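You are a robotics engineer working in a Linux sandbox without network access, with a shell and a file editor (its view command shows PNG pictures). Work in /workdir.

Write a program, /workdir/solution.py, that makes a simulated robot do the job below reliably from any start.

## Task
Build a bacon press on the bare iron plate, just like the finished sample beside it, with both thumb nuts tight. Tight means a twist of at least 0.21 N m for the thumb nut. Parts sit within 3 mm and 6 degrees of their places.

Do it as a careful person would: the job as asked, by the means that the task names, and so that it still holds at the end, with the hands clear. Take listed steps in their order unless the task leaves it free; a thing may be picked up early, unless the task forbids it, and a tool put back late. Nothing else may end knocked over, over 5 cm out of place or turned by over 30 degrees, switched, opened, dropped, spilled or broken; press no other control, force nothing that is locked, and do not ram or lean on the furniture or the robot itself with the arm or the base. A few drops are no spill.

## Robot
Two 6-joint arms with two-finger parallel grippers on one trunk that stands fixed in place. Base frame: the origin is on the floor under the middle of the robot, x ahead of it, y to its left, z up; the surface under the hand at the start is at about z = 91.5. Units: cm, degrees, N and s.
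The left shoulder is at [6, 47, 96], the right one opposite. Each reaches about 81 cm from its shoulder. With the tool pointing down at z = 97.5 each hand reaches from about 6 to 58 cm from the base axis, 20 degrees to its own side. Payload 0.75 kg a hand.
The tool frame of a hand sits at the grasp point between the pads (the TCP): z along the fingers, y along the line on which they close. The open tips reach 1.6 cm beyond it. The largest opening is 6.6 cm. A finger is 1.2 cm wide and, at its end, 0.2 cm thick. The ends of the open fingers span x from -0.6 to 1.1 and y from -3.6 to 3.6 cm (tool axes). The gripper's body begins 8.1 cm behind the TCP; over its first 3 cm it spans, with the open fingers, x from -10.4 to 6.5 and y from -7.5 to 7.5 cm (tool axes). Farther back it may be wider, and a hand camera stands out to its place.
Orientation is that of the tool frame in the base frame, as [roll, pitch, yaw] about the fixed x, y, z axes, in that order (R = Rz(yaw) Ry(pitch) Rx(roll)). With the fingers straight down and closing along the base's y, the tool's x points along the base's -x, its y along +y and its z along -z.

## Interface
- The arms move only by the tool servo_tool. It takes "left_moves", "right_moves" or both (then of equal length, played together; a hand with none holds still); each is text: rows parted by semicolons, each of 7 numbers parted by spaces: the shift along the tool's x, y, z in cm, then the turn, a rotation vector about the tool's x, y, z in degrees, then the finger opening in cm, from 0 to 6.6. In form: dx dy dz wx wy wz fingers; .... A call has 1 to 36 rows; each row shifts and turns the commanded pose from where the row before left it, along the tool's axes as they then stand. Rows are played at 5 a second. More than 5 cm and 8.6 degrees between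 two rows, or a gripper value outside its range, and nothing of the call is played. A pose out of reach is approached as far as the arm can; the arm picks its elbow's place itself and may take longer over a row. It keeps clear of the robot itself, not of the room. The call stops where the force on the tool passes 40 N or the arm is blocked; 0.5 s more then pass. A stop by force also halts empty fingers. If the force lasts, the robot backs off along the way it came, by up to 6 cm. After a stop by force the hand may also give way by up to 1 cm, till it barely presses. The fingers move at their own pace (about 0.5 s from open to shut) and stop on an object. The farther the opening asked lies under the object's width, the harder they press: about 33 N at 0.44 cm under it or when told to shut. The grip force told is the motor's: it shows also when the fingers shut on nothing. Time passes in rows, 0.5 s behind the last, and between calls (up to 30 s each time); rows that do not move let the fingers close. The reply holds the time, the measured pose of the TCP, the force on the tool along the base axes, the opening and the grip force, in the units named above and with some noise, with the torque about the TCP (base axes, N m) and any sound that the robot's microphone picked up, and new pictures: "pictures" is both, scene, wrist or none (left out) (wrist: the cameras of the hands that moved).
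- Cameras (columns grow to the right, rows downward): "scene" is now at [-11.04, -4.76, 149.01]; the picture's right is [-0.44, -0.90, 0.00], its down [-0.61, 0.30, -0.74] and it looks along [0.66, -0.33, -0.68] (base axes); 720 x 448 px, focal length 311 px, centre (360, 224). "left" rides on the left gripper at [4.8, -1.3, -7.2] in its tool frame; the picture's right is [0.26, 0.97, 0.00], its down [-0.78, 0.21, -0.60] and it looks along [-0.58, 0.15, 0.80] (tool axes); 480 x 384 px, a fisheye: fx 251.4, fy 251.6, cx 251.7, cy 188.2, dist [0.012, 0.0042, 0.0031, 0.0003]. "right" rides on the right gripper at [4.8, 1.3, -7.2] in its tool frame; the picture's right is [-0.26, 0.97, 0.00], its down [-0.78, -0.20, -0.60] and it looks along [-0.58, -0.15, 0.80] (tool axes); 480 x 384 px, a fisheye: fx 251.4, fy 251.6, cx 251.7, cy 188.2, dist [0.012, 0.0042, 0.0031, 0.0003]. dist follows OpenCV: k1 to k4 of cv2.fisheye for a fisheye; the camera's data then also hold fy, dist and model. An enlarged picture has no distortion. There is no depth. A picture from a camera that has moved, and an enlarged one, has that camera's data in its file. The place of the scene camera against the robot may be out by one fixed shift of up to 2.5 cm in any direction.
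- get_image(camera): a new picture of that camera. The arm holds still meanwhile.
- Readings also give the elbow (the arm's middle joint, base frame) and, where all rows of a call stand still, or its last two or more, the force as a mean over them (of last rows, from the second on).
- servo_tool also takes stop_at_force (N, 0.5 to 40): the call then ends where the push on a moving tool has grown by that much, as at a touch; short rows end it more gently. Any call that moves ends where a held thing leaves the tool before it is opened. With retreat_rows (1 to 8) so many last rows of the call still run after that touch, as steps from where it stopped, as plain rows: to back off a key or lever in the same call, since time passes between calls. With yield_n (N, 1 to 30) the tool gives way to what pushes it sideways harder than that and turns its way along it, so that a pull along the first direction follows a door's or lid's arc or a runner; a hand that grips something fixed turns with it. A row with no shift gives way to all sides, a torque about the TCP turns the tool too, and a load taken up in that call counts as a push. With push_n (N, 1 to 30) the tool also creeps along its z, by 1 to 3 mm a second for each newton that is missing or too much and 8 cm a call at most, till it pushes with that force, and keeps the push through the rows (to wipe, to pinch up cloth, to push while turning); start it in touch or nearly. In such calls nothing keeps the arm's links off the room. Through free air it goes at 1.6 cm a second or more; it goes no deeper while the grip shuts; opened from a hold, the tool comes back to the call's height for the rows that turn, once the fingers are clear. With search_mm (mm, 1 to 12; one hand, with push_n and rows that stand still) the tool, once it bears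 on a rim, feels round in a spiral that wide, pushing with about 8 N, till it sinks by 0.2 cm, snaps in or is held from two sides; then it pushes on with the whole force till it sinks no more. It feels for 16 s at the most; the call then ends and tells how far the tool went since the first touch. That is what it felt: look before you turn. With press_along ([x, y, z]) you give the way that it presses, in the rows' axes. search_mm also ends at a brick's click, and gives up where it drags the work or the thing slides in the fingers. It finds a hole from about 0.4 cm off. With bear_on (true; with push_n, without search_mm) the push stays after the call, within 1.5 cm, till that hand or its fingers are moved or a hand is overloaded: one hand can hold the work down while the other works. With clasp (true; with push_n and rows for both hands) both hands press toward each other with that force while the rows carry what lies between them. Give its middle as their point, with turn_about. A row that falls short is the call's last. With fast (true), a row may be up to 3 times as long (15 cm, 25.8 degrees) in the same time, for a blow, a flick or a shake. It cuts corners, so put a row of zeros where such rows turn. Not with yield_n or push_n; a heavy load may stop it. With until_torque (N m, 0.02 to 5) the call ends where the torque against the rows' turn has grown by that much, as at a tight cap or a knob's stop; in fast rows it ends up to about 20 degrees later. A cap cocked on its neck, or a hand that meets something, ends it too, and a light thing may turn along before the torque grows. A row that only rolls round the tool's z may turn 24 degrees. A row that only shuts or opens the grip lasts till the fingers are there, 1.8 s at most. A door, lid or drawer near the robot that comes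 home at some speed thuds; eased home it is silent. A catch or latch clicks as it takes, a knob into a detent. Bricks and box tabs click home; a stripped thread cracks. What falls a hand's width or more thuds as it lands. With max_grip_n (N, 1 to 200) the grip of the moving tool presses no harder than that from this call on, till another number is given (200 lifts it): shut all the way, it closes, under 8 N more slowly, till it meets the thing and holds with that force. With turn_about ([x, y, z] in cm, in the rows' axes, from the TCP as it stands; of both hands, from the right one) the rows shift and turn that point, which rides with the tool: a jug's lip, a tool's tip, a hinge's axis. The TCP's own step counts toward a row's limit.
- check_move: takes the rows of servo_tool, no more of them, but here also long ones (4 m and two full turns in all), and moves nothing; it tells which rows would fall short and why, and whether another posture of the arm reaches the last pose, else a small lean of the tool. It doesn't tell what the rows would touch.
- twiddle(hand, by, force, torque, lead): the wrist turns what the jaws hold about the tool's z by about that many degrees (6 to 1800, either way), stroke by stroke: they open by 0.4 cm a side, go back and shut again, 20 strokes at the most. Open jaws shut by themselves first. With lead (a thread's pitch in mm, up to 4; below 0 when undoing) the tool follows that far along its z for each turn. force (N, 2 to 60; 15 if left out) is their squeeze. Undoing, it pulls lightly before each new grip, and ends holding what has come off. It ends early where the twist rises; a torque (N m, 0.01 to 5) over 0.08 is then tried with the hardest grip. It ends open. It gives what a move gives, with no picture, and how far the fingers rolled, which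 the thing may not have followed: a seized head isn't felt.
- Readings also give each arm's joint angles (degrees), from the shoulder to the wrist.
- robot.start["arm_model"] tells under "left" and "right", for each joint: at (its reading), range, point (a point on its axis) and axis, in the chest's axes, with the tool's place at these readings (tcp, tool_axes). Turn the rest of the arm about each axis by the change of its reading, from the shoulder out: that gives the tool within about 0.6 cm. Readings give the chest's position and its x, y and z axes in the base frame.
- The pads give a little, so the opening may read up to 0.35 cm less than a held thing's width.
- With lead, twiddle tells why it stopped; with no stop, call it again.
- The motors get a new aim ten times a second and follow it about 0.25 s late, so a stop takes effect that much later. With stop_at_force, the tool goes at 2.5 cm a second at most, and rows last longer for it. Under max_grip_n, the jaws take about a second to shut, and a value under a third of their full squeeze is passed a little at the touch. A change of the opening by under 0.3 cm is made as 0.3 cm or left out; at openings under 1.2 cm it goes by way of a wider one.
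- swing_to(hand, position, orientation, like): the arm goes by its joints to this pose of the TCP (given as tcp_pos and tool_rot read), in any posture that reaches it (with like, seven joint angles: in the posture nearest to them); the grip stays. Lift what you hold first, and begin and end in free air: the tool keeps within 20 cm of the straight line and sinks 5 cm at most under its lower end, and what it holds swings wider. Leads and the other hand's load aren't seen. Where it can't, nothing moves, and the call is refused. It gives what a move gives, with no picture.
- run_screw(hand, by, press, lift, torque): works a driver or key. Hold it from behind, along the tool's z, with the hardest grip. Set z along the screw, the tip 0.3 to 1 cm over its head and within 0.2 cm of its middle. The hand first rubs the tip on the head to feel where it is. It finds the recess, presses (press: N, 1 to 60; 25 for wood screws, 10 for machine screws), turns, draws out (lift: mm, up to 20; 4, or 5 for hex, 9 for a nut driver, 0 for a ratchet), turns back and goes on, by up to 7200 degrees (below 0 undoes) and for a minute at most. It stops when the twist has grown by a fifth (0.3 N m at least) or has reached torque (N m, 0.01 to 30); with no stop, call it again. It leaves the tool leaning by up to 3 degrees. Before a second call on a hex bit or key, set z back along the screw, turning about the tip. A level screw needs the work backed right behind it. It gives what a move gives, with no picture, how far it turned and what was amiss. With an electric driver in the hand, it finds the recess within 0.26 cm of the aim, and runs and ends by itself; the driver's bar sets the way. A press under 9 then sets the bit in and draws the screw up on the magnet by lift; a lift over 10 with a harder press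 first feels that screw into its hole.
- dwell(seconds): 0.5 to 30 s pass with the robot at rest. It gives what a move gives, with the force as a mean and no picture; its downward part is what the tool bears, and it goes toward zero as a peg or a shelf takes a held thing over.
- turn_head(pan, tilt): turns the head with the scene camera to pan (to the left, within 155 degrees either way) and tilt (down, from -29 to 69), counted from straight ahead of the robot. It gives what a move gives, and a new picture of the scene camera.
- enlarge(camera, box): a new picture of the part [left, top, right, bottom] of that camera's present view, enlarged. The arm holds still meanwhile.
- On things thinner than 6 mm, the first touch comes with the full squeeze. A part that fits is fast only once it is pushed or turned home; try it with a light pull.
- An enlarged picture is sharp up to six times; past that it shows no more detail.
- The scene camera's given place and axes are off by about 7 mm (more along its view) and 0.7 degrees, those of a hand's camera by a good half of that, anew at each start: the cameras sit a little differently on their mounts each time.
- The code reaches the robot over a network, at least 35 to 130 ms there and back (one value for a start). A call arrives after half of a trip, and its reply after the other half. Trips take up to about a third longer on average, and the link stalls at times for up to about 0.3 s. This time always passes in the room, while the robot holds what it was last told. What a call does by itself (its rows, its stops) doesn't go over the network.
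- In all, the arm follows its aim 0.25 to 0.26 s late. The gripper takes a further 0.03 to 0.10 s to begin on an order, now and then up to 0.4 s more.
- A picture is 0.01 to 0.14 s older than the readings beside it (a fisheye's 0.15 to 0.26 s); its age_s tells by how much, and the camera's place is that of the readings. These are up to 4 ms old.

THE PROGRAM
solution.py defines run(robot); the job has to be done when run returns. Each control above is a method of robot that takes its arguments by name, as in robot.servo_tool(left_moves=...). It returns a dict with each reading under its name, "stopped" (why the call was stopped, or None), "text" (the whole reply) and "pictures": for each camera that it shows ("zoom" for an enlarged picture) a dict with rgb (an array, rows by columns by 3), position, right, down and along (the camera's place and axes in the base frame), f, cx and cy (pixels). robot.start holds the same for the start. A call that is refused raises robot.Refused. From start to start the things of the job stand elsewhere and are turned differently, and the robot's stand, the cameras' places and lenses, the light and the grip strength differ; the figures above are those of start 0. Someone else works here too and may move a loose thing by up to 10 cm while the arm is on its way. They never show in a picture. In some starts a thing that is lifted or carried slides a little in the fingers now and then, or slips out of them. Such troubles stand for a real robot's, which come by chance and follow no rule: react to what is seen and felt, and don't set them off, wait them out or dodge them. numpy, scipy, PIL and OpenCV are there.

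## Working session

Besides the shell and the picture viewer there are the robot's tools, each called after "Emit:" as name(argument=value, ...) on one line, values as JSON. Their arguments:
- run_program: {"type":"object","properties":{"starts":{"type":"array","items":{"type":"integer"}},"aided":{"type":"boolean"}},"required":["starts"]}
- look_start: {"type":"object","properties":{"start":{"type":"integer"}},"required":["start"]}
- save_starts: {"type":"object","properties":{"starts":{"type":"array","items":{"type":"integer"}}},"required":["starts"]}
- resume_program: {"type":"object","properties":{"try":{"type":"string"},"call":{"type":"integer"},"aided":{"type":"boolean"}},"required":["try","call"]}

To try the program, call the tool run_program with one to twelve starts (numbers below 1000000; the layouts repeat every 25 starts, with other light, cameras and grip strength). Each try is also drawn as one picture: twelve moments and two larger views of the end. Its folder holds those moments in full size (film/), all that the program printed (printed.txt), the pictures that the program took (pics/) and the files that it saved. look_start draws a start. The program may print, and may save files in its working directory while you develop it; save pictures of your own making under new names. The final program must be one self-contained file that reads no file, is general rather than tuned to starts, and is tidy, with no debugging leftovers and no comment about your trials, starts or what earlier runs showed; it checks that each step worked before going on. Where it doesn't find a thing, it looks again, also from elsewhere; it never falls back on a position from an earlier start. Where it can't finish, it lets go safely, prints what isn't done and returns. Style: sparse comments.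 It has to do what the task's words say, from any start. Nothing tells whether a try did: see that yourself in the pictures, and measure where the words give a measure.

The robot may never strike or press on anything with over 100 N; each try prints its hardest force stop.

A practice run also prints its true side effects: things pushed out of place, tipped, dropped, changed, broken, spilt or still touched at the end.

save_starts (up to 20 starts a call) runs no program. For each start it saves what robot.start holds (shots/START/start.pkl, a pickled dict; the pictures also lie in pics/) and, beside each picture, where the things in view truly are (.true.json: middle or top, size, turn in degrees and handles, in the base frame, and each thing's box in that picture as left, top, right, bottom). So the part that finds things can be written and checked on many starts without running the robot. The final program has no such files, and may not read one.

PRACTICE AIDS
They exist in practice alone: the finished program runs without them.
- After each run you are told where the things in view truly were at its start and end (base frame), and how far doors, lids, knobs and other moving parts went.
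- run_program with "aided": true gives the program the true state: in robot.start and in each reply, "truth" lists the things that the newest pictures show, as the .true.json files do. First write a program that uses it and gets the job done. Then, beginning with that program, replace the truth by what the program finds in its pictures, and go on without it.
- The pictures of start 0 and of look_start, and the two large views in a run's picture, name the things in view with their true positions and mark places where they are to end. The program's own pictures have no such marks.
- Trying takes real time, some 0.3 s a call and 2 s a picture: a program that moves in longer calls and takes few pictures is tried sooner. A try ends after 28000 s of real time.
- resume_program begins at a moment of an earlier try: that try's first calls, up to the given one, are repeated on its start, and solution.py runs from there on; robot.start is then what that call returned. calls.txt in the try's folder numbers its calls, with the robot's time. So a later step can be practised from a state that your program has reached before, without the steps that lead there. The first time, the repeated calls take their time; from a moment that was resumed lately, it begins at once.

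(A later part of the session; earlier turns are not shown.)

```bash
cd /workdir && cat src/h_build.py src/i_build.py
```

```text
# ---------------------------------------------------------------- handling

IN_HAND = np.array([0.08, 0.08, 0.1, 1 * DEG, 1 * DEG, 1 * DEG])
SLIPPED = np.array([0.05, 0.05, 0.2, 2 * DEG, 2 * DEG, 0.5 * DEG])
SWUNG = np.array([0.05, 0.05, 0.1, 2 * DEG, 4.5 * DEG, 0.5 * DEG])


class Handler(Planner):
    """Moves the arms about, and takes, leaves and pulls things."""

    def travel(self, arm, goal):
        """Goes up, across and down, slowly at both ends."""
        stride = 2.5 if arm.laden else 4.0
        start, end = (arm.joints_for(arm.raised(T, CRUISE)) for T in (arm.locate(), goal))
        across = [arm.joints_for(arm.raised(arm.locate(q=q), CRUISE)) for q in arm.pace(start, end, stride)]
        path = [arm.q] + arm.pace(arm.q, start, stride) + across + arm.pace(end, arm.joints_for(goal), stride)
        if len(path) > 1:
            first, last = ([a + (b - a) * share for share in (0.4, 0.12)] for a, b in (path[:2], path[:-3:-1]))
            arm.follow(first[::-1] + path[1:-1] + last + path[-1:], quick=True)

    def go_home(self, but=None):
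        for arm in self.arms:
            if arm is not but and np.linalg.norm((arm.locate() - arm.home)[:3, 3]) > 7:
                self.travel(arm, arm.home)

    def overlook(self, arm, xy, turn=0, lean=0):
        """Points the hand camera at a spot from high up, from a side that is turned so far against the shoulder's."""
        yaw, back = arm.outward(xy) + turn * DEG, np.clip(arm.radius(xy) - 20, 2, 13)
        T = arm.raised(pose((*xy - back * unit(yaw), TABLE), facing(yaw, lean * DEG)), CRUISE)
        self.travel(arm, pose(T[:3, 3], facing(heading(xy - T[:2, 3]), lean * DEG)))

    def calibrate(self, arm):
        """Measures the hand camera against the fingers, and the joints against the things on the table."""
        marks = [thing for thing in self.standing(self.sample, self.plate) if not thing.shape.small] or [self.plate]
        if not marks[0].known:
            raise Setback('the head camera shows too little')
        nearest, seen, arm.opening = min(marks, key=lambda thing: arm.radius(thing.xy)), 0, 3.0
        second = self.plate if self.plate.known else nearest
        for thing, turn, lean in ((nearest, 0, 0), (second, 0, 15), (nearest, 65, 0), (nearest, -65, 0)):
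            self.overlook(arm, thing.xy, turn, lean)
            arm.calibrated = arm.calibrated or self.look_at_fingers(arm)
            seen += bool(self.look_around(arm))
        arm.calibrated = arm.calibrated and seen > 1
        if not arm.calibrated:
            raise Setback('the %s hand camera shows too little' % arm.side)

    def ready(self, arm):
        """Whether a plan for the arm can go ahead; a first use is spent on calibration."""
        return arm.calibrated or self.calibrate(arm)

    def visit(self, xy, turn=0):
        """Brings the nearer hand's camera to bear on a spot. Returns that arm."""
        arm = min(self.arms, key=lambda arm: arm.radius(xy) + 15 * (arm is self.left))
        self.go_home(but=arm)
        self.ready(arm)
        arm.opening = 6.6
        self.overlook(arm, xy, turn)
        self.look_around(arm)
        return arm

    def examine(self, part):
        """Has a close look at a part that may have toppled."""
        if not any(self.identify(self.visit(part.xy, turn), part) for turn in (0, 60, -60)):
            self.lose(part)
            raise Setback('the %s cannot be made out' % part.name)
        part.doubtful = False

    def scout(self, thing):
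        """Looks for a missing thing with the hand cameras: behind the tall things first, then all over the table."""
        views = [(tall.xy, turn) for tall in (self.plate, self.sample) if tall.known for turn in (-75, 75)]
        for xy, turn in views + [(xy, 0) for xy in lattice(WORK_LOW + 12, WORK_HIGH - 14, 27)]:
            self.scan(self.visit(xy, turn), thing)
            if thing.known:
                break

    def require(self, arm, thing):
        """Looks at a thing, once more with wider doubt if need be, and gives it up as moved if it is not there."""
        if self.look(arm, thing):
            return
        self.belief.loosen(thing, on_top(0.5, 3))
        self.belief.loosen(arm.offsets, np.full(6, 0.3 * DEG))
        if not self.look(arm, thing):
            if thing is not self.plate:
                self.lose(thing)
            raise Setback('the %s is not where it was' % thing.name)

    def close_on(self, thing, place, grasp):
        """Brings the fingers round a thing, whose grasped spot is place(), and shuts them."""
        _, arm, yaw, lean, tilt = grasp

        def aim():
            along = yaw + wrap(yaw_of(place()) - yaw, np.pi)
            return holding(thing.kind, place(), yaw if thing.shape.round or thing is self.plate else along, lean, tilt)

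        arm.opening = opening_for(thing.kind)
        self.travel(arm, backed(aim(), thing.kind))
        for _ in range(3):
            self.require(arm, thing)
            off = between(arm.locate(), backed(aim(), thing.kind))
            if np.linalg.norm(off[:2]) < 0.6 and np.linalg.norm(off[3:]) < 3 * DEG:
                break
            arm.slide(backed(aim(), thing.kind))
        arm.slide(aim() @ pose((0, 0, -0.9)))
        self.look(arm, thing)
        slack = 0.5 if thing is self.plate else 0.2
        if arm.settle(aim(), (0, 0, 1), 0.7 * slack, slack) > slack + 0.45:
            raise Setback('the fingers do not get down to the %s' % thing.name)
        self.shut(arm, thing)

    def shut(self, arm, thing):
        arm.grip(0.0)
        if abs(arm.width + 0.1 - (0.6 if thing is self.plate else thing.shape.width)) > 0.4:
            raise Setback('the fingers missed the %s' % thing.name)

    def take(self, part, grasp):
        part.doubtful = True
        self.close_on(part, part.locate, grasp)
        arm, T, W = grasp.arm, grasp.arm.locate(), part.locate()
        held = inv(T) @ flat(part.xy, heading(np.cross(T[:3, 1], UP)), W[2, 3]) @ pose(R=rot([grasp.tilt, 0, 0]))
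        held[1, 3] = 0
        if (T @ held)[:3, 0] @ W[:3, 0] < 0:
            held = held @ HALF_TURN
        part.put(held, IN_HAND * (4 if grasp.tilt else 1), arm)
        arm.held, arm.origin = part, (W, grasp)
        self.load_changed(arm, part)
        arm.lift(3.0, 1.0)
        self.check_held(arm, exactly=False)
        part.doubtful = False

    def load_changed(self, arm, part):
        if part.kind == 'weight':
            self.belief.loosen(arm.offsets, np.array([0, 0.4, 0.4, 0.2, 0.4, 0]) * DEG)

    def see_held(self, arm, pushed=False):
        """Measures how the part now sits between the fingers. Returns whether it could."""
        for sigma in (SWUNG if pushed and not arm.held.shape.round else SLIPPED, 4 * SLIPPED):
            self.belief.loosen(arm.held, sigma)
            if arm.holds and self.look(arm, arm.held):
                return True
        return False

    def check_held(self, arm, pushed=False, exactly=True):
        if not self.see_held(arm, pushed) and (exactly or not arm.holds):
            raise Setback('the %s has slipped' % arm.held.name)

    def setting(self, part, W, yaw):
        """The tool's pose that puts the held part at W, with the hand turned near yaw."""
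        tool = inv(self.belief.value[part])
        turn = wrap(yaw - heading(-(W @ tool)[:3, 0]))
        return W @ pose(R=about_z(turn if part.shape.round else np.pi * np.round(turn / np.pi))) @ tool

    def let_go(self, arm, T, sigma, carrier=None):
        part, arm.held = arm.held, None
        part.put(T, sigma, carrier)
        arm.grip(opening_for(part.kind))
        self.load_changed(arm, part)

    def put_down(self, W, grasp, righting=False):
        """Leaves the held part on the table: the same way up as it was, or else turned over."""
        arm, part = grasp.arm, grasp.arm.held

        def aim(gap):
            R = facing(grasp.yaw, grasp.lean, grasp.tilt) if righting else self.setting(part, W, grasp.yaw)[:3, :3]
            X = apply(pose(R=R) @ self.belief.value[part], np.vstack(part.shape.solids + part.shape.lines))
            return pose(np.r_[W[:2, 3] - (X.min(0) + X.max(0))[:2] / 2, TABLE + gap - X[:, 2].min()], R)

        self.travel(arm, arm.raised(aim(0), 5.0))
        self.check_held(arm, exactly=False)
        arm.slide(aim(0.5), 1.0)
        arm.slide(aim(-0.15), 0.3, learn=False)
        self.let_go(arm, flat(W[:2, 3], grasp.yaw if righting else yaw_of(part.locate())), on_top(0.4, 3))
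        arm.slide(backed(arm.locate(), part.kind))
        if righting:
            part.kind, part.doubtful = RIGHTING[part.kind][0], True
        else:
            self.require(arm, part)

    def relay(self, part, lane=()):
        """Moves a part to a better place, turning it over if it has toppled. Returns whether there was a way."""
        righting = part.kind in RIGHTING and self.plan_righting(part, lane)
        plan = righting or self.plan_relay(part, lane)
        if plan and self.ready(plan[1].arm):
            self.take(part, plan[1])
            self.put_down(*plan[2:], bool(righting))
        return bool(plan)

    def set_aside(self, arm):
        plan = self.plan_spot(arm, arm.held, self.spots(arm.held, ()), arm.origin[1].lean)
        self.put_down(*plan[1:] if plan else arm.origin)

    def pull(self, x, grasp, shift):
        self.close_on(self.plate, lambda: self.on_stud(x, self.stack_height()), grasp)
        arm, T = grasp.arm, grasp.arm.locate()
        arm.slide(shifted(T, shift), 0.8, learn=False)
        self.plate.put(shifted(self.plate.locate(), (arm.locate() - T)[:3, 3] * [1, 1, 0]), on_top(1, 15))
        arm.grip(opening_for('plate'))
        arm.slide(backed(arm.locate(), 'plate'))

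    def fetch_plate(self):
        """One step toward having the plate where the right hand can work on it: clear its way, or pull it."""
        studs = {x: self.on_stud(x, self.stack_height()) for x in (-STUD_X, STUD_X)}
        grasps = {x: [grasp for arm in self.arms for lean in LEANS for grasp in [self.grasp(arm, self.plate, W, lean)] if grasp]
                  for x, W in studs.items()}
        stuck = set()
        for x, shift, lane, blocking in self.lanes([x for x in studs if grasps[x]]):
            for part in [] if stuck.issuperset(blocking) else sorted(blocking, key=lambda part: self.right.radius(part.xy)):
                if part not in stuck and self.relay(part, lane):
                    return
                stuck.add(part)
            plan = not blocking and self.plan_pull(studs[x], grasps[x], shift)
            if plan:
                relaid = any(self.relay(part, lane) for part in self.shut_in(lane[-1]))
                return relaid or self.ready(plan[1].arm) and self.pull(x, *plan[1:])
        raise Setback('there is no way to bring the plate within reach')

    def recover(self):
        """Frees the hands after a setback, keeping hold of what they still carry."""
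        for arm in self.arms:
            if arm.held and not arm.holds:
                self.lose(arm.held)
                arm.held = None
            if not arm.held and not arm.opening:
                arm.grip(min(6.6, arm.width + 1.6))
            if arm.locate()[2, 3] < TABLE + HOVER + 2:
                arm.lift(TABLE + HOVER + 3 - arm.locate()[2, 3])


# ---------------------------------------------------------------- building

TIGHT, FIRM = 0.33, 0.26  # N m: a twist that is enough when felt once, and one that is enough when it lasts


class Builder(Handler):
    """Stacks the parts on the studs and tightens the nuts."""

    def __init__(self, robot):
        super().__init__(robot)
        self.tight, self.sought, self.setbacks, self.troubled = [], [], 0, False

    @staticmethod
    def level(part):
        """The height of a part's underside over the table, at its higher hole."""
        return apply(part.locate(), np.outer([-1, 1], [STUD_X * (not part.shape.round), 0, 0]))[:, 2].max() - TABLE

    def take_aim(self, part, x, yaw, move):
        """Measures the held part, the plate and the tips of the studs from the side, and ends above them."""
        arm, studs = self.right, [x] if part.shape.round else [-STUD_X, STUD_X]
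        for i, T in enumerate(self.viewpoints(arm, self.setting(part, self.on_stud(x, HOVER), yaw), studs)):
            (arm.slide if i else move)(T)
            if not i:
                self.check_held(arm)
            (self.look if i else self.require)(arm, self.plate)
            for tip in (self.tips[stud] for stud in studs):
                if self.in_sight(arm, tip):
                    self.look(arm, tip)
        arm.slide(self.setting(part, self.on_stud(x, HOVER), yaw))
        self.look(arm, self.plate)

    def hop(self, part, W, yaw, level, count, nudge):
        """Tries to get the held part down past a level where its holes may catch. Later tries are set off from W."""
        arm, radius = self.right, (nudge + 0.007 * count) * bool(count)
        W = flat(W[:2, 3] + radius * unit(2.4 * count), yaw_of(W) + 0.6 * DEG * np.sin(4 * count))

        def aim(height):
            return self.setting(part, shifted(W, (level + height) * UP), yaw)

        arm.slide(aim(0.8), 0.5)
        arm.settle(aim(0.4), self.belief.value[part][:3, 3], 0.05)
        arm.slide(aim(-0.3), 0.25, learn=False)
        arm.slide(shifted(arm.locate(), (aim(-0.95) - arm.locate())[2, 3] * UP), 0.25, learn=False, press=True)
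        self.check_held(arm, pushed=True)
        return self.level(part) < level - 0.4

    def thread(self, part, x, yaw):
        """Brings the held part's holes over the tips of the studs."""
        arm, tips = self.right, STUD_TOP - 0.7 * (part.kind == 'shield')
        self.take_aim(part, x, yaw, partial(self.travel, arm))
        for count in range(13):
            if count % 4 == 1:
                arm.lift(HOVER - self.level(part))
                self.take_aim(part, x, yaw, arm.slide)
            if self.hop(part, self.on_stud(x, 0), yaw, tips, count, 0.11):
                return
        raise Setback('the %s does not go on the stud' % part.name)

    def lower(self, part, seat, yaw):
        """Lets the held part down its studs in stages, easing it past any place where it catches."""
        arm, counts = self.right, iter(range(1, 21))
        for _ in range(16):
            W, goal = flat(part.xy, yaw_of(part.locate())), self.level(part) - 1.3
            last = goal < seat + 0.1
            arm.slide(self.setting(part, shifted(W, (seat - 0.25 if last else goal) * UP), yaw), 0.5, learn=False, press=last)
            # A bar that catches at one end swings in the fingers, so that the hand shows only half of it.
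            felt = seat + (part.locate()[2, 3] - TABLE - seat) * (2 if last and not part.shape.round else 1)
            if last or felt > goal + 0.5:
                self.see_held(arm, pushed=True)
            level = max(felt, self.level(part))
            if not arm.holds or last and level < seat + 0.7:
                return
            if level > goal + 0.5 and not any(self.hop(part, W, yaw, level, count, 0.05) for count in counts):
                break
        raise Setback('the %s sticks on the stud' % part.name)

    def mount(self, part, x, seat, grasp):
        self.thread(part, x, grasp.yaw)
        if part.kind == 'nut':
            self.right.held = None
            part.put(pose((x, 0, seat)), IN_HAND * [1, 1, 3, 1, 1, 1], self.plate)
            self.mounted.append(part)
            return self.run_down(part, seat)
        self.lower(part, seat, grasp.yaw)
        self.let_go(self.right, pose((x, 0, seat)), IN_HAND, self.plate)
        if self.inspect(part) > seat + 0.5:
            self.take(part, grasp)
            raise Setback('the %s does not lie on its seat' % part.name)
        self.mounted.append(part)

    def inspect(self, part):
        """Draws the open hand back from a part on the studs. Returns the level at which it is seen."""
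        arm = self.right
        arm.lift(3.0)
        self.belief.loosen(part, [0, 0, 0.25, 0, 0, 0])
        seen = self.look(arm, part)
        arm.lift(max(0.5, TABLE + HOVER + 1.6 - arm.locate()[2, 3]))
        if not seen:
            self.belief.loosen(part, [0, 0, 0.5, 0, 0, 0])
            self.look(arm, part)
        return self.level(part)

    def tighten(self, idle):
        """Turns the held nut on in small steps. Returns the twists that were felt, less the wrist's own friction."""
        arm, twists = self.right, []
        while arm.order[5] < arm.limits[5, 1] and len(twists) < 20 and max(twists, default=0) < TIGHT:
            arm.roll(arm.order[5] + (6 if twists and twists[-1] < FIRM else 3) * DEG, 3 * DEG)
            twists.append(arm.twist - idle)
            if len(twists) > 2 and twists[-1] < 0.06:
                break
        return twists

    def run_down(self, nut, seat):
        """Turns the nut that the fingers hold, stroke by stroke, until it is tight."""
        arm, (start, end) = self.right, self.right.limits[5]
        height, idle, twists = TABLE + seat + 0.6 + FINGER_TIP, [0.05], [0.0]
        for stroke in range(14):
            stopped = arm.roll(end, 16 * DEG, until_torque=0.12)
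            if stopped:
                twists += self.tighten(np.median(idle))
            else:
                idle.append(arm.twist)
            if stopped or not stroke:
                arm.relax()
            arm.grip(opening_for('nut'))
            if max(twists) >= TIGHT or np.sum(np.array(twists) > FIRM) > 7:
                self.belief.loosen(self.plate, on_top(0.2, 1.5))
                if self.inspect(nut) > seat + 0.4:
                    raise Setback('the nut binds above its seat')
                return self.tight.append(nut)
            arm.roll(start, 23 * DEG)
            if abs(height - arm.locate()[2, 3]) > 0.15:
                arm.settle(shifted(arm.locate(), (height - arm.locate()[2, 3]) * UP), (0, 0, 1), 0.15, 0.15)
            self.shut(arm, nut)
        raise Setback('the nut does not get tight')

    def find_on_stud(self, part):
        """Sees whether a lost part sits on the stud that it was meant for."""
        name, x, seat = STEPS[len(self.mounted)]
        for turn in (-50, 50) if part.name == name and self.plate.known else ():
            arm = self.visit(self.on_stud(x, 0)[:2, 3] + 5 * unit(self.right.outward(self.plate.xy)), turn)
            part.kind = name
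            part.put(pose((x, 0, seat)), IN_HAND * [1, 1, 3, 1, 1, 1], self.plate)
            if self.sight(arm, self.picture_of(arm, part), part, 0.5):
                part.doubtful = False
                return self.mounted.append(part)
            self.lose(part)

    def seek(self, thing):
        if self.sought.count(thing) > 2:
            raise Hopeless('the %s is nowhere to be seen' % thing.name)
        self.sought.append(thing)
        if thing.doubtful:
            self.find_on_stud(thing)
        if not thing.known:
            self.scout(thing)

    def add_part(self):
        """Mounts the next part, or first brings it, or something that hems it in, to a better place."""
        name, x, seat = STEPS[len(self.mounted)]
        loose = self.loose()
        parts = [part for part in loose if part.name == name]
        if not parts:
            return self.seek(next(thing for thing in self.things if thing.name == name and not thing.known))
        plan = cheapest(self.plan_mount(part, x, seat) for part in parts if part.kind == name)
        if plan:
            _, part, take, leave = plan
            self.take(part, take)
            return self.mount(part, x, seat, leave)
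        gaps = {other: min(other.distance(apply(part.locate(), part.shape.foot)).min() for part in parts) for other in loose}
        if not any(self.relay(part) for part in sorted(loose, key=gaps.get) if gaps[part] < 6):
            raise Setback('no %s can be reached' % name)

    def advance(self):
        """Does the next thing that is due."""
        for arm in self.arms:
            if arm.held:
                return self.set_aside(arm)
        if not self.right.calibrated:
            return self.calibrate(self.right)
        for thing in self.things:
            if not thing.known and (thing is self.plate or thing not in self.sought):
                return self.seek(thing)
            if thing.known and thing.doubtful:
                return self.examine(thing)
        for nut, (name, _, seat) in zip(self.mounted, STEPS):
            if name == 'nut' and nut not in self.tight:
                self.belief.loosen(nut, [0, 0, 0.3, 0, 0, 0])
                self.close_on(nut, nut.locate, Grasp(0, self.right, self.right.outward(nut.xy), 0.0, 0.0))
                return self.run_down(nut, seat)
        return self.add_part() if self.off_station(self.plate.locate()) < 0 else self.fetch_plate()

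    def empty_hands(self):
        for arm in self.arms:
            if arm.held:
                self.set_aside(arm)

    def attempt(self, *actions):
        """Does the actions in turn, and tells whether that went without a setback."""
        try:
            for action in (self.recover,) * self.troubled + actions:
                action()
            self.troubled = False
        except (Setback, self.robot.Refused) as setback:
            print('Setback: %s.' % setback)
            self.setbacks, self.troubled = self.setbacks + 1, True
        return not self.troubled

    def work(self):
        for _ in range(90):
            if len(self.tight) == 2:
                return
            if self.setbacks > 14:
                break
            self.attempt(self.go_home, self.survey, self.advance)
        raise Hopeless('too much has gone wrong')

    def finish(self):
        any(self.attempt(self.empty_hands, self.go_home) for _ in range(4))
        if len(self.tight) == 2:
            print('The press is built and both nuts are tight.')
        else:
            missing = ', '.join(name for name, _, _ in STEPS[len(self.mounted):]) or 'none'
            print('Not done. Parts not mounted: %s. Nuts not tight: %d.' % (missing, 2 - len(self.tight)))


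def run(robot):
    builder = Builder(robot)
    try:
        builder.work()
    except Hopeless as reason:
        print('Giving up: %s.' % reason)
    finally:
        builder.finish()
```

```bash
cd /workdir && for s in 38 40 46 39 45 43 44 48; do echo == $s; grep -c STOPPED runs/021_start$s/dev.txt; done; grep -n "" runs/021_start38/dev.txt | sed -n 1,140p | cut -c1-210
```

```text
== 38
19
== 40
18
== 46
19
== 39
19
== 45
11
== 43
5
== 44
7
== 48
11
1:   2   4.1 go r 10 [ 29.93 -47.12 119.02] miss [-0.08 -0.11  0.02] [-0.8 -0.1  0.   0.7  0.2 -0.6] F [10.  1.  9.] w 6.59
2:   6   4.1 survey 1.5s real 11 plate[ 53.7 -13.7] sample[58.   3.3] weight[47.3  5.7] spacer[ 55.8 -26.9] spacer[ 34.5 -41.9] shield[36.7  2.7] ferrule[ 35.7 -31.9] ferrule[ 46.6 -22.2] grip[ 48.7 -33.1] nut[
3:   6   4.1   offsets [0. 0. 0. 0. 0. 0.] [0. 0. 0. 0. 0. 0.] scene [0.08 1.34 1.3 ] plate true [ 52.2 -14.   96.9] err [1.51 0.34 0.05] yaw 1.2 tilt 0/0.0
4:   6   4.1 calibrate right
5:   7   8.8  go r 9 [ 36.2  -37.2  108.59] miss [-0.11 -0.08  0.09] [-0.2 -0.4  0.2  0.2 -0.1 -0. ] F [ 1. -0.  6.] w 3.0
6:   8   8.8  fingers 0.86 [0.17 0.08 0.29] [ 0.13 -0.16  0.04]
7:   9   8.8  see grip OK 0.86 0.54 sd [3.74 3.48 1.92] d [-0.2   1.26 -0.32] [ 1.4 -0.5 -2.8] true [ 47.2 -33.2  92.5] err [1.05 0.12 0.  ] yaw -0.5 tilt 0/0.0
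8:   9   8.8  see spacer OK 0.51 1.00 sd [0.57 0.61 0.55] d [-0.1   0.14  0.04] [-0.1  0.1 -0.2] true [ 33.3 -41.8  93.2] err [0.79 0.11 0.  ] tilt 0/0.0
9:   9   8.8  see ferrule OK 0.69 1.00 sd [0.42 0.36 0.39] d [ 0.07 -0.   -0.05] [-0.  -0.2  0.1] true [ 34.5 -32.   92.3] err [0.73 0.2  0.  ] tilt 0/0.0
10:   9   8.8  see nut OK 0.73 0.46 sd [0.44 0.31 0.37] d [ 0.01 -0.04  0.06] [0.  0.3 0. ] true [ 40.3 -24.3  92.2] err [0.94 0.23 0.05] tilt 0/0.0
11:   9   8.8  see nut OK 0.77 0.49 sd [0.48 0.31 0.43] d [0.13 0.01 0.01] [ 0.   0.2 -0.2] true [ 39.5 -14.3  92.2] err [0.96 0.3  0.05] tilt 0/0.0
12:  10  12.2  go r 9 [ 42.82 -20.81 108.64] miss [-0.14  0.31  0.14] [ 0.5  0.1 -0.4 -0.1  0.2  0.4] F [-8. -6. -4.] w 3.0
13:  11  12.2  see grip OK 0.79 1.00 sd [0.51 0.51 0.41] d [ 0.26 -0.02 -0.17] [-0.7 -0.  -0.2] true [ 47.2 -33.2  92.5] err [0.63 0.11 0.  ] yaw -0.5 tilt 0/0.0
14:  11  12.2  see plate OK 0.76 0.72 sd [0.47 0.34 0.29] d [-0.1   0.05  0.23] [ 0.4 -0.8 -0.8] true [ 52.2 -14.   96.9] err [0.28 0.25 0.05] yaw 0.0 tilt 0/0.0
15:  11  12.2  see weight OK 0.74 0.39 sd [0.34 0.48 0.23] d [-0.06 -0.2   0.01] [-0.1 -0.  -0.3] true [46.3  5.  92.1] err [0.05 0.61 0.  ] yaw -0.1 tilt 0/0.0
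16:  11  12.2  see ferrule OK 0.69 1.00 sd [0.36 0.28 0.15] d [ 0.03 -0.02  0.01] [-0. -0.  0.] true [ 45.4 -22.5  92.3] err [0.   0.25 0.  ] tilt 0/0.0
17:  11  12.2  see nut OK 0.71 1.00 sd [0.21 0.24 0.15] d [ 0.03 -0.04  0.01] [0.  0.  0.1] true [ 39.5 -14.3  92.2] err [-0.07  0.28  0.05] tilt 0/0.0
18:  11  12.2  see spacer OK 0.70 1.00 sd [0.4  0.29 0.15] d [-0.04 -0.02 -0.01] [ 0.  0. -0.] true [ 54.3 -27.1  93.2] err [0.17 0.16 0.  ] tilt 0/0.0
19:  12  15.7  go r 11 [ 45.85 -45.86 108.33] miss [-0.03  0.13 -0.17] [ 0.1  0.2  0.   0.2  0.2 -0. ] F [-14.   1.  -8.] w 3.0
20:  13  15.7  see grip OK 0.84 0.80 sd [0.36 0.32 0.22] d [ 0.11  0.03 -0.  ] [-0.1 -0.3  0.2] true [ 47.2 -33.2  92.5] err [0.08 0.09 0.  ] yaw -0.4 tilt 0/0.0
21:  13  15.7  see plate OK 0.69 0.89 sd [0.23 0.23 0.24] d [-0.01  0.07 -0.22] [-0.6  0.1 -0.1] true [ 52.2 -14.   96.9] err [0.34 0.5  0.05] yaw 0.1 tilt 0/0.0
22:  13  15.7  see spacer OK 0.55 1.00 sd [0.17 0.19 0.17] d [ 0.01 -0.06 -0.01] [-0. -0.  0.] true [ 33.3 -41.8  93.2] err [0.05 0.08 0.  ] tilt 0/0.0
23:  13  15.7  see spacer OK 0.65 1.00 sd [0.21 0.18 0.13] d [ 0.05 -0.03 -0.01] [-0.  0. -0.] true [ 54.3 -27.1  93.2] err [0.32 0.27 0.  ] tilt 0/0.0
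24:  14  21.5  go r 23 [ 38.44 -23.73 108.63] miss [-0.03 -0.17  0.13] [-0.  -0.4  0.3 -0.3 -0.1 -0.3] F [ 4.  1. -1.] w 3.0
25:  15  21.5  see plate OK 0.80 0.84 sd [0.26 0.29 0.27] d [-0.06 -0.17 -0.06] [-0.2  0.   0.1] true [ 52.2 -14.   96.9] err [0.27 0.4  0.05] yaw 0.2 tilt 0/0.0
26:  15  21.5  see grip OK 0.84 0.64 sd [0.16 0.16 0.15] d [-0.12 -0.   -0.05] [-0.  -0.   0.1] true [ 47.2 -33.2  92.5] err [0.31 0.13 0.  ] yaw -0.3 tilt 0/0.0
27:  15  21.5  see nut OK 0.66 1.00 sd [0.18 0.18 0.12] d [-0.04  0.07  0.03] [ 0.  0. -0.] true [ 40.3 -24.3  92.2] err [0.06 0.33 0.05] tilt 0/0.0
28:  15  21.5  see ferrule OK 0.66 1.00 sd [0.15 0.15 0.12] d [-0.03  0.03  0.  ] [0.  0.  0.1] true [ 45.4 -22.5  92.3] err [0.15 0.31 0.  ] tilt 0/0.0
29:  15  21.5  see ferrule OK 0.71 1.00 sd [0.14 0.14 0.12] d [-0.01  0.   -0.01] [ 0. -0.  0.] true [ 34.5 -32.   92.3] err [0.08 0.21 0.  ] tilt 0/0.0
30:  16  25.2 go r 12 [ 30.17 -47.08 118.71] miss [ 0.16 -0.07 -0.29] [-0.5  0.1  0.5  0.5 -0.5 -0.2] F [ 9. -2.  7.] w 3.0
31:  20  25.2 survey 0.6s real 54 plate[ 52.7 -13.8] sample[57.  3.] weight[46.3  5.5] spacer[ 54.7 -26.9] spacer[ 33.3 -41.7] shield[35.7  2.6] ferrule[ 34.5 -31.8] ferrule[ 45.5 -22.2] grip[ 47.5 -33.1] nut[ 
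32:  20  25.2   offsets [ 0.17  0.26 -0.44 -0.17 -0.01 -2.3 ] [0. 0. 0. 0. 0. 0.] scene [-0.23  2.3   0.83] plate true [ 52.2 -14.   96.9] err [0.46 0.24 0.05] yaw 0.6 tilt 0/0.0
33:  20  25.2 fetch_plate
34:  20  25.2  plan_relay nut[ 40.4 -24. ] -> (2.88,(0.16,right,0.07,0.00,0.00),T[ 42.  -58.   91.5],(0.00,right,-0.30,0.00,0.00)) 0.1s
35:  20  25.2  take nut[ 40.4 -24. ] (0.16,right,0.07,0.00,0.00)
36:  21  31.0   go r 15 [ 40.38 -23.89  97.68] miss [-0.08  0.15  0.38] [ 0.4 -0.4 -0.2 -0.3  0.1  0.4] F [2. 1. 6.] w 4.4
37:  22  31.0   see nut OK 0.53 1.00 sd [0.38 0.32 0.19] d [ 0.04 -0.01  0.12] [ 0.1 -0.1  0. ] true [ 40.3 -24.3  92.2] err [0.08 0.23 0.05] tilt 0/0.0
38:  23  32.6   go r 3 [ 40.5  -23.73  94.73] miss [0.02 0.33 0.23] [ 0.4 -0.  -0.4 -0.2  0.   0.4] F [2. 2. 6.] w 4.4
39:  24  32.6   see nut OK 0.53 1.00 sd [0.1  0.08 0.16] d [0.01 0.06 0.05] [ 0. -0. -0.] true [ 40.3 -24.3  92.2] err [0.07 0.27 0.05] tilt 0/0.0
40:  25  34.3   go r 3 [ 40.37 -23.86  93.72] miss [-0.08  0.17  0.11] [ 0.2  0.  -0.3  0.   0.3  0.1] F [2. 2. 6.] w 4.4
41:  26  35.2   go r 1 [ 40.36 -23.92  93.59] miss [-0.09  0.11 -0.02] [ 0.2  0.1 -0.1  0.1  0.1  0.1] F [1. 2. 6.] w 4.4
42:  27  36.2   go r 1 [ 40.53 -23.95  93.56] miss [ 0.08  0.07 -0.05] [ 0.   0.   0.1  0.  -0.4  0. ] F [-5. -2.  1.] w 4.4
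43:  28  37.1   grip 0.0 w 2.7 19.6 moved [0.1  0.04 0.02]
44:  29  38.5   go r 3 [ 40.54 -24.01  96.37] miss [-0.09 -0.1  -0.21] [-0.   0.1  0.3 -0.  -0.  -0. ] F [-1. -0. -9.] w 2.7
45:  30  38.5   see nut OK 0.66 0.70 sd [0.16 0.15 0.36] d [0.04 0.04 0.15] [ 0.8  0.3 -0. ] true [ 40.3 -24.2  95.1] err [0.01 0.22 0.1 ] tilt 1/0.7
46:  30  38.5  put_down T[ 42.  -58.   91.5] (0.00,right,-0.30,0.00,0.00) False
47:  31  43.9   go r 22 [ 42.26 -58.14  96.19] miss [ 0.05 -0.05 -0.31] [-0.5  0.5 -0.   0.8 -0.1 -0.5] F [ 1. -1.  5.] w 2.7
48:  32  43.9   see nut OK 0.68 0.70 sd [0.12 0.09 0.34] d [0.01 0.   0.  ] [ 0.4 -0.1 -0.1] true [ 41.9 -58.1  94.8] err [0.14 0.09 0.2 ] tilt 1/1.1
49:  33  45.6   go r 3 [ 42.32 -57.68  93.83] miss [ 0.11  0.4  -0.11] [ 0.2 -0.   0.3  0.8 -0.4 -0.3] F [ 1. -2.  6.] w 2.7
50:  34  47.0   go r 3 [ 42.31 -57.74  93.55] miss [0.1  0.34 0.26] [ 0.2 -0.4  0.   0.7  0.   0.1] F [ 2.  1. 14.] w 2.7
51:  34  47.0   let_go right T[ 42.  -58.   91.5] [0.4  0.4  0.   0.   0.   0.05]
52:  35  47.9    grip 4.4 w 4.4 0.0 moved [-0.09 -0.1  -0.35]
53:  36  49.2   go r 3 [ 41.86 -57.68  96.74] miss [-0.27  0.11 -0.15] [ 0.  -0.3  0.7 -0.  -0.2  0.2] F [-1. -0. -8.] w 4.4
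54:  37  49.2   see nut OK 0.57 1.00 sd [0.77 0.88 0.19] d [0.07 0.44 0.1 ] [ 0.  -0.1  0.3] true [ 42.  -57.6  92.2] err [ 0.06 -0.23  0.05] tilt 0/0.0
55:  38  52.9 go r 13 [ 29.96 -47.12 119.03] miss [-0.05 -0.11  0.03] [-0.8 -0.1  0.   0.7  0.1 -0.6] F [ 2. -1. -8.] w 4.4
56:  42  52.9 survey 0.7s real 110 plate[ 52.8 -14. ] sample[57.2  2.7] weight[46.5  5.2] spacer[ 54.7 -27.2] spacer[ 33.3 -41.9] shield[35.9  2.4] ferrule[ 34.6 -32. ] ferrule[ 45.6 -22.5] grip[ 47.5 -33.3] nu
57:  42  52.9   offsets [-0.13  0.43 -0.13 -0.18 -0.18 -2.32] [0. 0. 0. 0. 0. 0.] scene [-0.19  2.37  1.04] plate true [ 52.2 -14.   96.9] err [ 0.58 -0.04  0.05] yaw 0.4 tilt 0/0.0
58:  42  52.9 fetch_plate
59:  42  52.9  plan_relay grip[ 47.5 -33.3] -> (3.42,(0.44,right,1.80,0.00,-0.00),T[ 50.  -62.   91.5],(0.33,right,0.79,0.00,-0.00)) 0.7s
60:  42  52.9  take grip[ 47.5 -33.3] (0.44,right,1.80,0.00,-0.00)
61:  43  60.6   go r 21 [ 47.5  -32.51  97.86] miss [0.04 0.46 0.11] [ 0.7  0.1 -0.4 -0.3  0.  -0.2] F [4. 1. 7.] w 4.4
62:  44  60.6   see grip OK 0.83 0.86 sd [0.41 0.39 0.23] d [-0.12  0.1  -0.18] [ 0.3 -0.2  0.1] true [ 47.2 -33.2  92.5] err [ 0.3  -0.21  0.  ] yaw -0.6 tilt 0/0.0
63:  45  62.2   go r 3 [ 47.52 -33.12  94.62] miss [ 0.11 -0.05  0.17] [-0.1 -0.1 -0.1 -0.1 -0.1  0. ] F [3. 2. 6.] w 4.4
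64:  46  62.2   see grip OK 0.80 0.87 sd [0.09 0.08 0.13] d [ 0.01 -0.01 -0.01] [ 0.2 -0.1  0. ] true [ 47.2 -33.2  92.5] err [ 0.34 -0.2   0.  ] yaw -0.5 tilt 0/0.0
65:  47  63.8   go r 3 [ 47.46 -33.    93.67] miss [0.   0.06 0.12] [ 0.1 -0.1 -0.1 -0.1  0.   0.1] F [4. 1. 6.] w 4.4
66:  48  65.5   grip 0.0 w 2.7 19.7 moved [-0.1   0.02 -0.29]
67:  49  67.0   go r 4 [ 47.42 -32.94  96.42] miss [0.06 0.04 0.04] [ 0.   0.2 -0.4  0.   0.3  0.1] F [ 0. -0. -9.] w 2.7
68:  50  67.0   see grip OK 0.83 0.68 sd [0.16 0.15 0.36] d [0.14 0.   0.06] [-0.1 -0.1 -0. ] true [ 47.3 -33.1  95.5] err [ 0.28 -0.29  0.1 ] yaw -0.5 tilt 0/0.2
69:  50  67.0  put_down T[ 50.  -62.   91.5] (0.33,right,0.79,0.00,-0.00) False
70:  51  72.0   go r 20 [ 50.21 -61.69  96.14] miss [-0.05  0.08 -0.36] [-0.1  0.3  0.2  0.4 -0.1  0.3] F [18. -6.  2.] w 2.7
71:  52  72.0   see grip OK 0.84 0.68 sd [0.1  0.09 0.31] d [ 0.01  0.01 -0.25] [0.6 0.3 0. ] true [ 49.9 -61.6  95. ] err [ 0.06 -0.41  0.09] yaw -0.4 tilt 1/1.1
72:  53  73.6   go r 3 [ 50.03 -61.62  93.9 ] miss [-0.21  0.16 -0.16] [-0.1 -0.1  0.5  0.5  0.  -0.3] F [ 4. -1.  4.] w 2.7
73:  54  74.8   go r 2 [ 50.14 -61.66  93.56] miss [-0.1   0.12  0.15] [ 0.1 -0.2  0.1  0.1  0.3 -0.2] F [ 0. -2. 10.] w 2.7
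74:  54  74.8   let_go right T[ 50.  -62.   91.5] [0.4  0.4  0.   0.   0.   0.05]
75:  55  75.7    grip 4.4 w 4.4 0.0 moved [ 0.04 -0.03 -0.27]
76:  56  77.0   go r 3 [ 50.08 -61.6   97.67] miss [-0.1   0.08  0.18] [ 0.1 -0.3  0.1 -0.   0.2  0. ] F [-1.  0. -8.] w 4.4
77:  57  77.0   see grip OK 0.81 0.88 sd [0.79 0.73 0.18] d [-0.04  0.11 -0.01] [ 0.  0. -0.] true [ 49.9 -61.6  92.5] err [ 0.03 -0.37  0.  ] yaw 0.2 tilt 0/0.0
78:  58  81.3 go r 15 [ 29.95 -47.08 119.  ] miss [-0.06 -0.07 -0.  ] [-0.3 -0.3  0.2  0.2 -0.2 -0.1] F [11. -2.  9.] w 4.4
79:  62  81.3 survey 0.6s real 165 plate[ 52.7 -14.1] sample[57.2  2.6] weight[46.4  5.1] spacer[ 54.7 -27.3] spacer[ 33.3 -41.9] shield[35.8  2.3] ferrule[ 34.5 -32. ] ferrule[ 45.6 -22.5] grip[ 50.2 -62. ] nu
80:  62  81.3   offsets [-0.    0.1  -0.06 -0.45 -0.37 -2.24] [0. 0. 0. 0. 0. 0.] scene [-0.16  2.49  1.09] plate true [ 52.2 -14.   96.9] err [ 0.55 -0.1   0.05] yaw 0.4 tilt 0/0.0
81:  62  81.3 fetch_plate
82:  62  81.3  plan_relay ferrule[ 45.6 -22.5] -> (3.79,(0.71,right,-1.80,0.00,0.00),T[ 32.  -22.   91.5],(0.00,right,0.77,0.00,0.00)) 0.3s
83:  62  81.3  take ferrule[ 45.6 -22.5] (0.71,right,-1.80,0.00,0.00)
84:  63  88.4   go r 21 [ 45.43 -22.66  97.46] miss [-0.05  0.22  0.16] [ 0.5 -0.3  0.1 -0.7 -0.4  0.5] F [16.  9.  2.] w 3.7
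85:  64  88.4   see ferrule OK 0.67 1.00 sd [0.42 0.37 0.21] d [0.16 0.12 0.03] [ 0.1 -0.1  0. ] true [ 45.4 -22.5  92.3] err [0.28 0.03 0.  ] tilt 0/0.0
86:  65  90.1   go r 3 [ 45.76 -22.46  94.49] miss [0.16 0.35 0.09] [ 0.4  0.5 -0.9 -0.4  0.3  0.3] F [2. 3. 5.] w 3.7
87:  66  90.1   see ferrule OK 0.65 1.00 sd [0.08 0.1  0.18] d [0.   0.01 0.01] [-0. -0.  0.] true [ 45.4 -22.5  92.3] err [0.29 0.04 0.  ] tilt 0/0.0
88:  67  91.7   go r 3 [ 45.65 -22.83  93.83] miss [ 0.02 -0.03  0.33] [ 0.  -0.4 -0.  -0.2  0.1 -0.1] F [4. 4. 5.] w 3.7
89:  68  92.6   go r 1 [ 45.57 -22.67  93.55] miss [-0.05  0.13  0.05] [ 0.1  0.  -0.1  0.1  0.1 -0.1] F [4. 1. 6.] w 3.7
90:  69  93.6   go r 1 [ 45.59 -22.89  93.42] miss [-0.03 -0.09 -0.08] [-0.1 -0.   0.2  0.  -0.1  0.1] F [5. 4. 5.] w 3.7
91:  70  94.5   grip 0.0 w 2.02 20.2 moved [-0.01 -0.01 -0.02]
92:  71  96.1   go r 4 [ 45.61 -22.95  96.45] miss [ 0.04 -0.05  0.05] [-0.1  0.1 -0.3  0.1  0.4 -0.1] F [-1. -1. -7.] w 2.02
93:  72  96.1   see ferrule OK 0.69 0.69 sd [0.15 0.15 0.35] d [-0.07 -0.02  0.12] [-0.2  0.1  0. ] true [ 45.5 -22.6  95.4] err [0.36 0.14 0.08] tilt 0/0.3
94:  72  96.1  put_down T[ 32.  -22.   91.5] (0.00,right,0.77,0.00,0.00) False
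95:  73 103.5   go r 32 [ 32.29 -21.93  96.62] miss [ 0.   -0.19  0.12] [ 0.  -0.5  0.4 -0.4 -0.3  0.1] F [2. 1. 6.] w 2.02
96:  74 103.5   see ferrule OK 0.74 0.69 sd [0.12 0.09 0.35] d [-0.01 -0.   -0.  ] [-0.1  0.1 -0. ] true [ 31.9 -22.1  95.4] err [ 0.14 -0.15  0.21] tilt 0/0.5
97:  75 105.2   go r 3 [ 32.22 -21.8   93.95] miss [-0.06 -0.05  0.16] [ 0.2 -0.4  0.2 -0.3 -0.   0.2] F [2. 1. 5.] w 2.02
98:  76 106.5   go r 3 [ 32.26 -21.77  93.45] miss [-0.02 -0.02  0.31] [ 0.2 -0.5 -0.  -0.3  0.2  0.1] F [ 2.  3. 14.] w 2.02
99:  76 106.5   let_go right T[ 32.  -22.   91.5] [0.4  0.4  0.   0.   0.   0.05]
100:  77 107.5    grip 3.7 w 3.73 0.0 moved [ 0.05 -0.04 -0.24]
101:  78 108.8   go r 3 [ 32.37 -21.84  96.8 ] miss [ 0.08 -0.03 -0.2 ] [-0.   0.4 -0.1 -0.2  0.   0. ] F [ 0.  0. -7.] w 3.73
102:  79 108.8   see ferrule OK 0.66 1.00 sd [0.73 0.72 0.18] d [0.01 0.11 0.04] [ 0.  0. -0.] true [ 31.9 -22.   92.3] err [ 0.14 -0.08  0.  ] tilt 0/0.0
103:  80 112.8 go r 15 [ 30.1  -47.23 119.11] miss [ 0.09 -0.22  0.11] [-1.1  0.2 -0.4  0.8  0.1 -0.5] F [4. 1. 1.] w 3.73
104:  84 112.8 survey 0.6s real 223 plate[ 52.8 -14.1] sample[57.2  2.7] weight[46.5  5.2] spacer[ 54.7 -27.2] spacer[ 33.3 -41.9] shield[35.8  2.3] ferrule[ 34.5 -32. ] ferrule[ 31.8 -21.9] grip[ 50.2 -62. ] n
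105:  84 112.8   offsets [-0.05  0.1   0.1  -0.43 -0.36 -2.23] [0. 0. 0. 0. 0. 0.] scene [-0.23  2.54  1.14] plate true [ 52.2 -14.   96.9] err [ 0.56 -0.08  0.05] yaw 0.4 tilt 0/0.0
106:  84 112.8 fetch_plate
107:  84 112.8  plan_relay spacer[ 54.7 -27.2] -> (3.23,(0.00,right,0.39,0.00,0.00),T[ 38.  -64.   91.5],(0.00,right,-0.49,0.00,0.00)) 0.1s
108:  84 112.8  take spacer[ 54.7 -27.2] (0.00,right,0.39,0.00,0.00)
109:  85 118.7   go r 16 [ 54.91 -26.66  99.63] miss [-0.13  0.45 -0.27] [ 0.5  0.4 -0.2 -0.1  0.1  0.5] F [-21.  -9.  -6.] w 3.43
110:  86 118.7   see spacer OK 0.65 1.00 sd [0.45 0.42 0.3 ] d [-0.39 -0.1  -0.09] [-0.1  0.3 -0. ] true [ 54.3 -27.1  93.2] err [ 0.1  -0.18  0.  ] tilt 0/0.0
111:  87 120.5   go r 4 [ 54.64 -26.7   95.2 ] miss [-0.08  0.45 -0.  ] [ 0.5  0.2 -0.3 -0.1  0.1  0.5] F [23. 10.  3.] w 3.43
112:  88 120.5   see spacer OK 0.69 0.92 sd [0.12 0.1  0.25] d [ 0.   -0.01  0.05] [ 0. -0. -0.] true [ 54.3 -27.1  93.2] err [ 0.1  -0.18  0.  ] tilt 0/0.0
113:  89 122.2   go r 3 [ 54.64 -26.99  94.39] miss [-0.09  0.15  0.09] [ 0.2 -0.2  0.3  0.1 -0.2  0.1] F [22. 10.  2.] w 3.43
114:  90 123.1   go r 1 [ 54.71 -27.09  94.4 ] miss [-0.01  0.06  0.1 ] [ 0.1 -0.  -0.2 -0.   0.1 -0.1] F [19.  8.  3.] w 3.43
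115:  91 124.1   grip 0.0 w 1.86 19.7 moved [ 0.06 -0.09  0.01]
116:  92 125.4   go r 3 [ 54.64 -27.33  97.31] miss [-0.13 -0.15 -0.1 ] [-0.1 -0.2  0.6  0.  -0.  -0.1] F [-1. -0. -8.] w 1.86
117:  93 125.4   see spacer OK 0.72 0.71 sd [0.15 0.15 0.35] d [0.01 0.01 0.03] [-0.  -0.1  0. ] true [ 54.2 -27.3  96.1] err [ 0.08 -0.23  0.06] tilt 0/0.2
118:  93 125.4  put_down T[ 38.  -64.   91.5] (0.00,right,-0.49,0.00,0.00) False
119:  94 131.1   go r 23 [ 38.22 -64.15  96.08] miss [-0.11  0.03 -0.42] [-0.4  0.3  0.5  0.6 -0.3 -0.5] F [ 2. -2.  4.] w 1.86
120:  95 131.1   see spacer OK 0.69 0.70 sd [0.12 0.09 0.36] d [-0.    0.    0.01] [-0. -0. -0.] true [ 37.9 -63.7  94.8] err [-0.01 -0.21  0.14] tilt 1/0.6
121:  96 132.5   go r 2 [ 38.48 -63.97  94.8 ] miss [ 0.16  0.21 -0.08] [ 0.2  0.1 -0.   0.4 -0.1  0. ] F [ 2. -2.  6.] w 1.86
122:  97 133.8   go r 3 [ 38.52 -64.01  94.43] miss [0.19 0.17 0.2 ] [ 0.1 -0.1 -0.3  0.5  0.2 -0. ] F [ 5. -0. 15.] w 1.86
123:  97 133.8   let_go right T[ 38.  -64.   91.5] [0.4  0.4  0.   0.   0.   0.05]
124:  98 134.8    grip 3.5 w 3.46 0.1 moved [-0.12 -0.09 -0.31]
125:  99 136.3   go r 4 [ 38.24 -64.2   99.63] miss [-0.14 -0.07 -0.08] [-0.   0.1  0.1 -0.3  0.2  0. ] F [ 0.  1. -8.] w 3.46
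126: 100 136.3   see spacer OK 0.65 1.00 sd [0.71 0.7  0.22] d [0.09 0.27 0.03] [ 0.  -0.   0.1] true [ 38.2 -63.5  93.2] err [-0.06 -0.35  0.  ] tilt 0/0.0
127: 101 140.0 go r 13 [ 30.   -47.5  119.14] miss [-0.01 -0.49  0.14] [-1.2 -0.3 -0.1 -0.  -0.2 -0.4] F [ 3. -2. -3.] w 3.46
128: 105 140.0 survey 0.6s real 274 plate[ 52.7 -14.2] sample[57.2  2.5] weight[46.4  5.1] spacer[ 38.1 -63.8] spacer[ 33.2 -41.9] shield[35.8  2.3] ferrule[ 34.5 -32. ] ferrule[ 31.8 -21.9] grip[ 50.1 -62.1] n
129: 105 140.0   offsets [-0.06  0.04  0.22 -0.45 -0.62 -2.21] [0. 0. 0. 0. 0. 0.] scene [-0.27  2.57  1.17] plate true [ 52.2 -14.   96.9] err [ 0.52 -0.17  0.05] yaw 0.3 tilt 0/0.0
130: 105 140.0 fetch_plate
131: 105 140.0  pull -4.75 (2.52,right,0.67,0.26,0.00) [ -3.5  -17.66   0.  ]
132: 106 146.3   go r 18 [ 45.96 -15.12 104.78] miss [-0.28  0.27  0.41] [ 0.7 -0.3 -0.3 -0.8  0.3  0.2] F [16. 12.  6.] w 3.94
133: 107 146.3   see plate OK 0.79 0.75 sd [0.48 0.4  0.35] d [-0.23 -0.13 -0.09] [-0.1  0.  -0.4] true [ 52.2 -14.   96.9] err [ 0.32 -0.22  0.05] yaw -0.1 tilt 0/0.0
134: 108 148.4   go r 6 [ 47.73 -14.08  96.78] miss [0.03 0.03 0.23] [ 0.1 -0.2 -0.1 -0.3 -0.  -0.2] F [1. 2. 5.] w 3.94
135: 109 148.4   see plate OK 0.71 0.69 sd [0.16 0.13 0.19] d [-0.04  0.01  0.02] [-0.  -0.1  0.1] true [ 52.2 -14.   96.9] err [ 0.29 -0.22  0.05] yaw -0.0 tilt 0/0.0
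136: 110 150.0   go r 3 [ 47.85 -13.95  95.81] miss [0.01 0.02 0.13] [ 0.1 -0.2  0.1 -0.3 -0.2  0.1] F [3. 2. 6.] w 3.94
137: 111 151.1   grip 0.0 w 0.57 20.5 moved [-0.05  0.05 -0.09]
138: 112 156.5   go r 23 [ 44.25 -30.84  95.8 ] miss [-0.05  0.71  0.08] [ 0.7  0.2 -0.3  0.5 -0.2 -0.2] F [14. 10. -2.] w 0.57
139: 113 157.4   grip 4.0 w 3.97 0.0 moved [ 0.03 -0.39 -0.02]
140: 114 159.6   go r 7 [ 42.63 -32.78 104.32] miss [ 0.18 -0.03 -0.14] [-0.2  0.5 -0.4  0.1  0.2 -0.3] F [-1. -0. -8.] w 3.97
```

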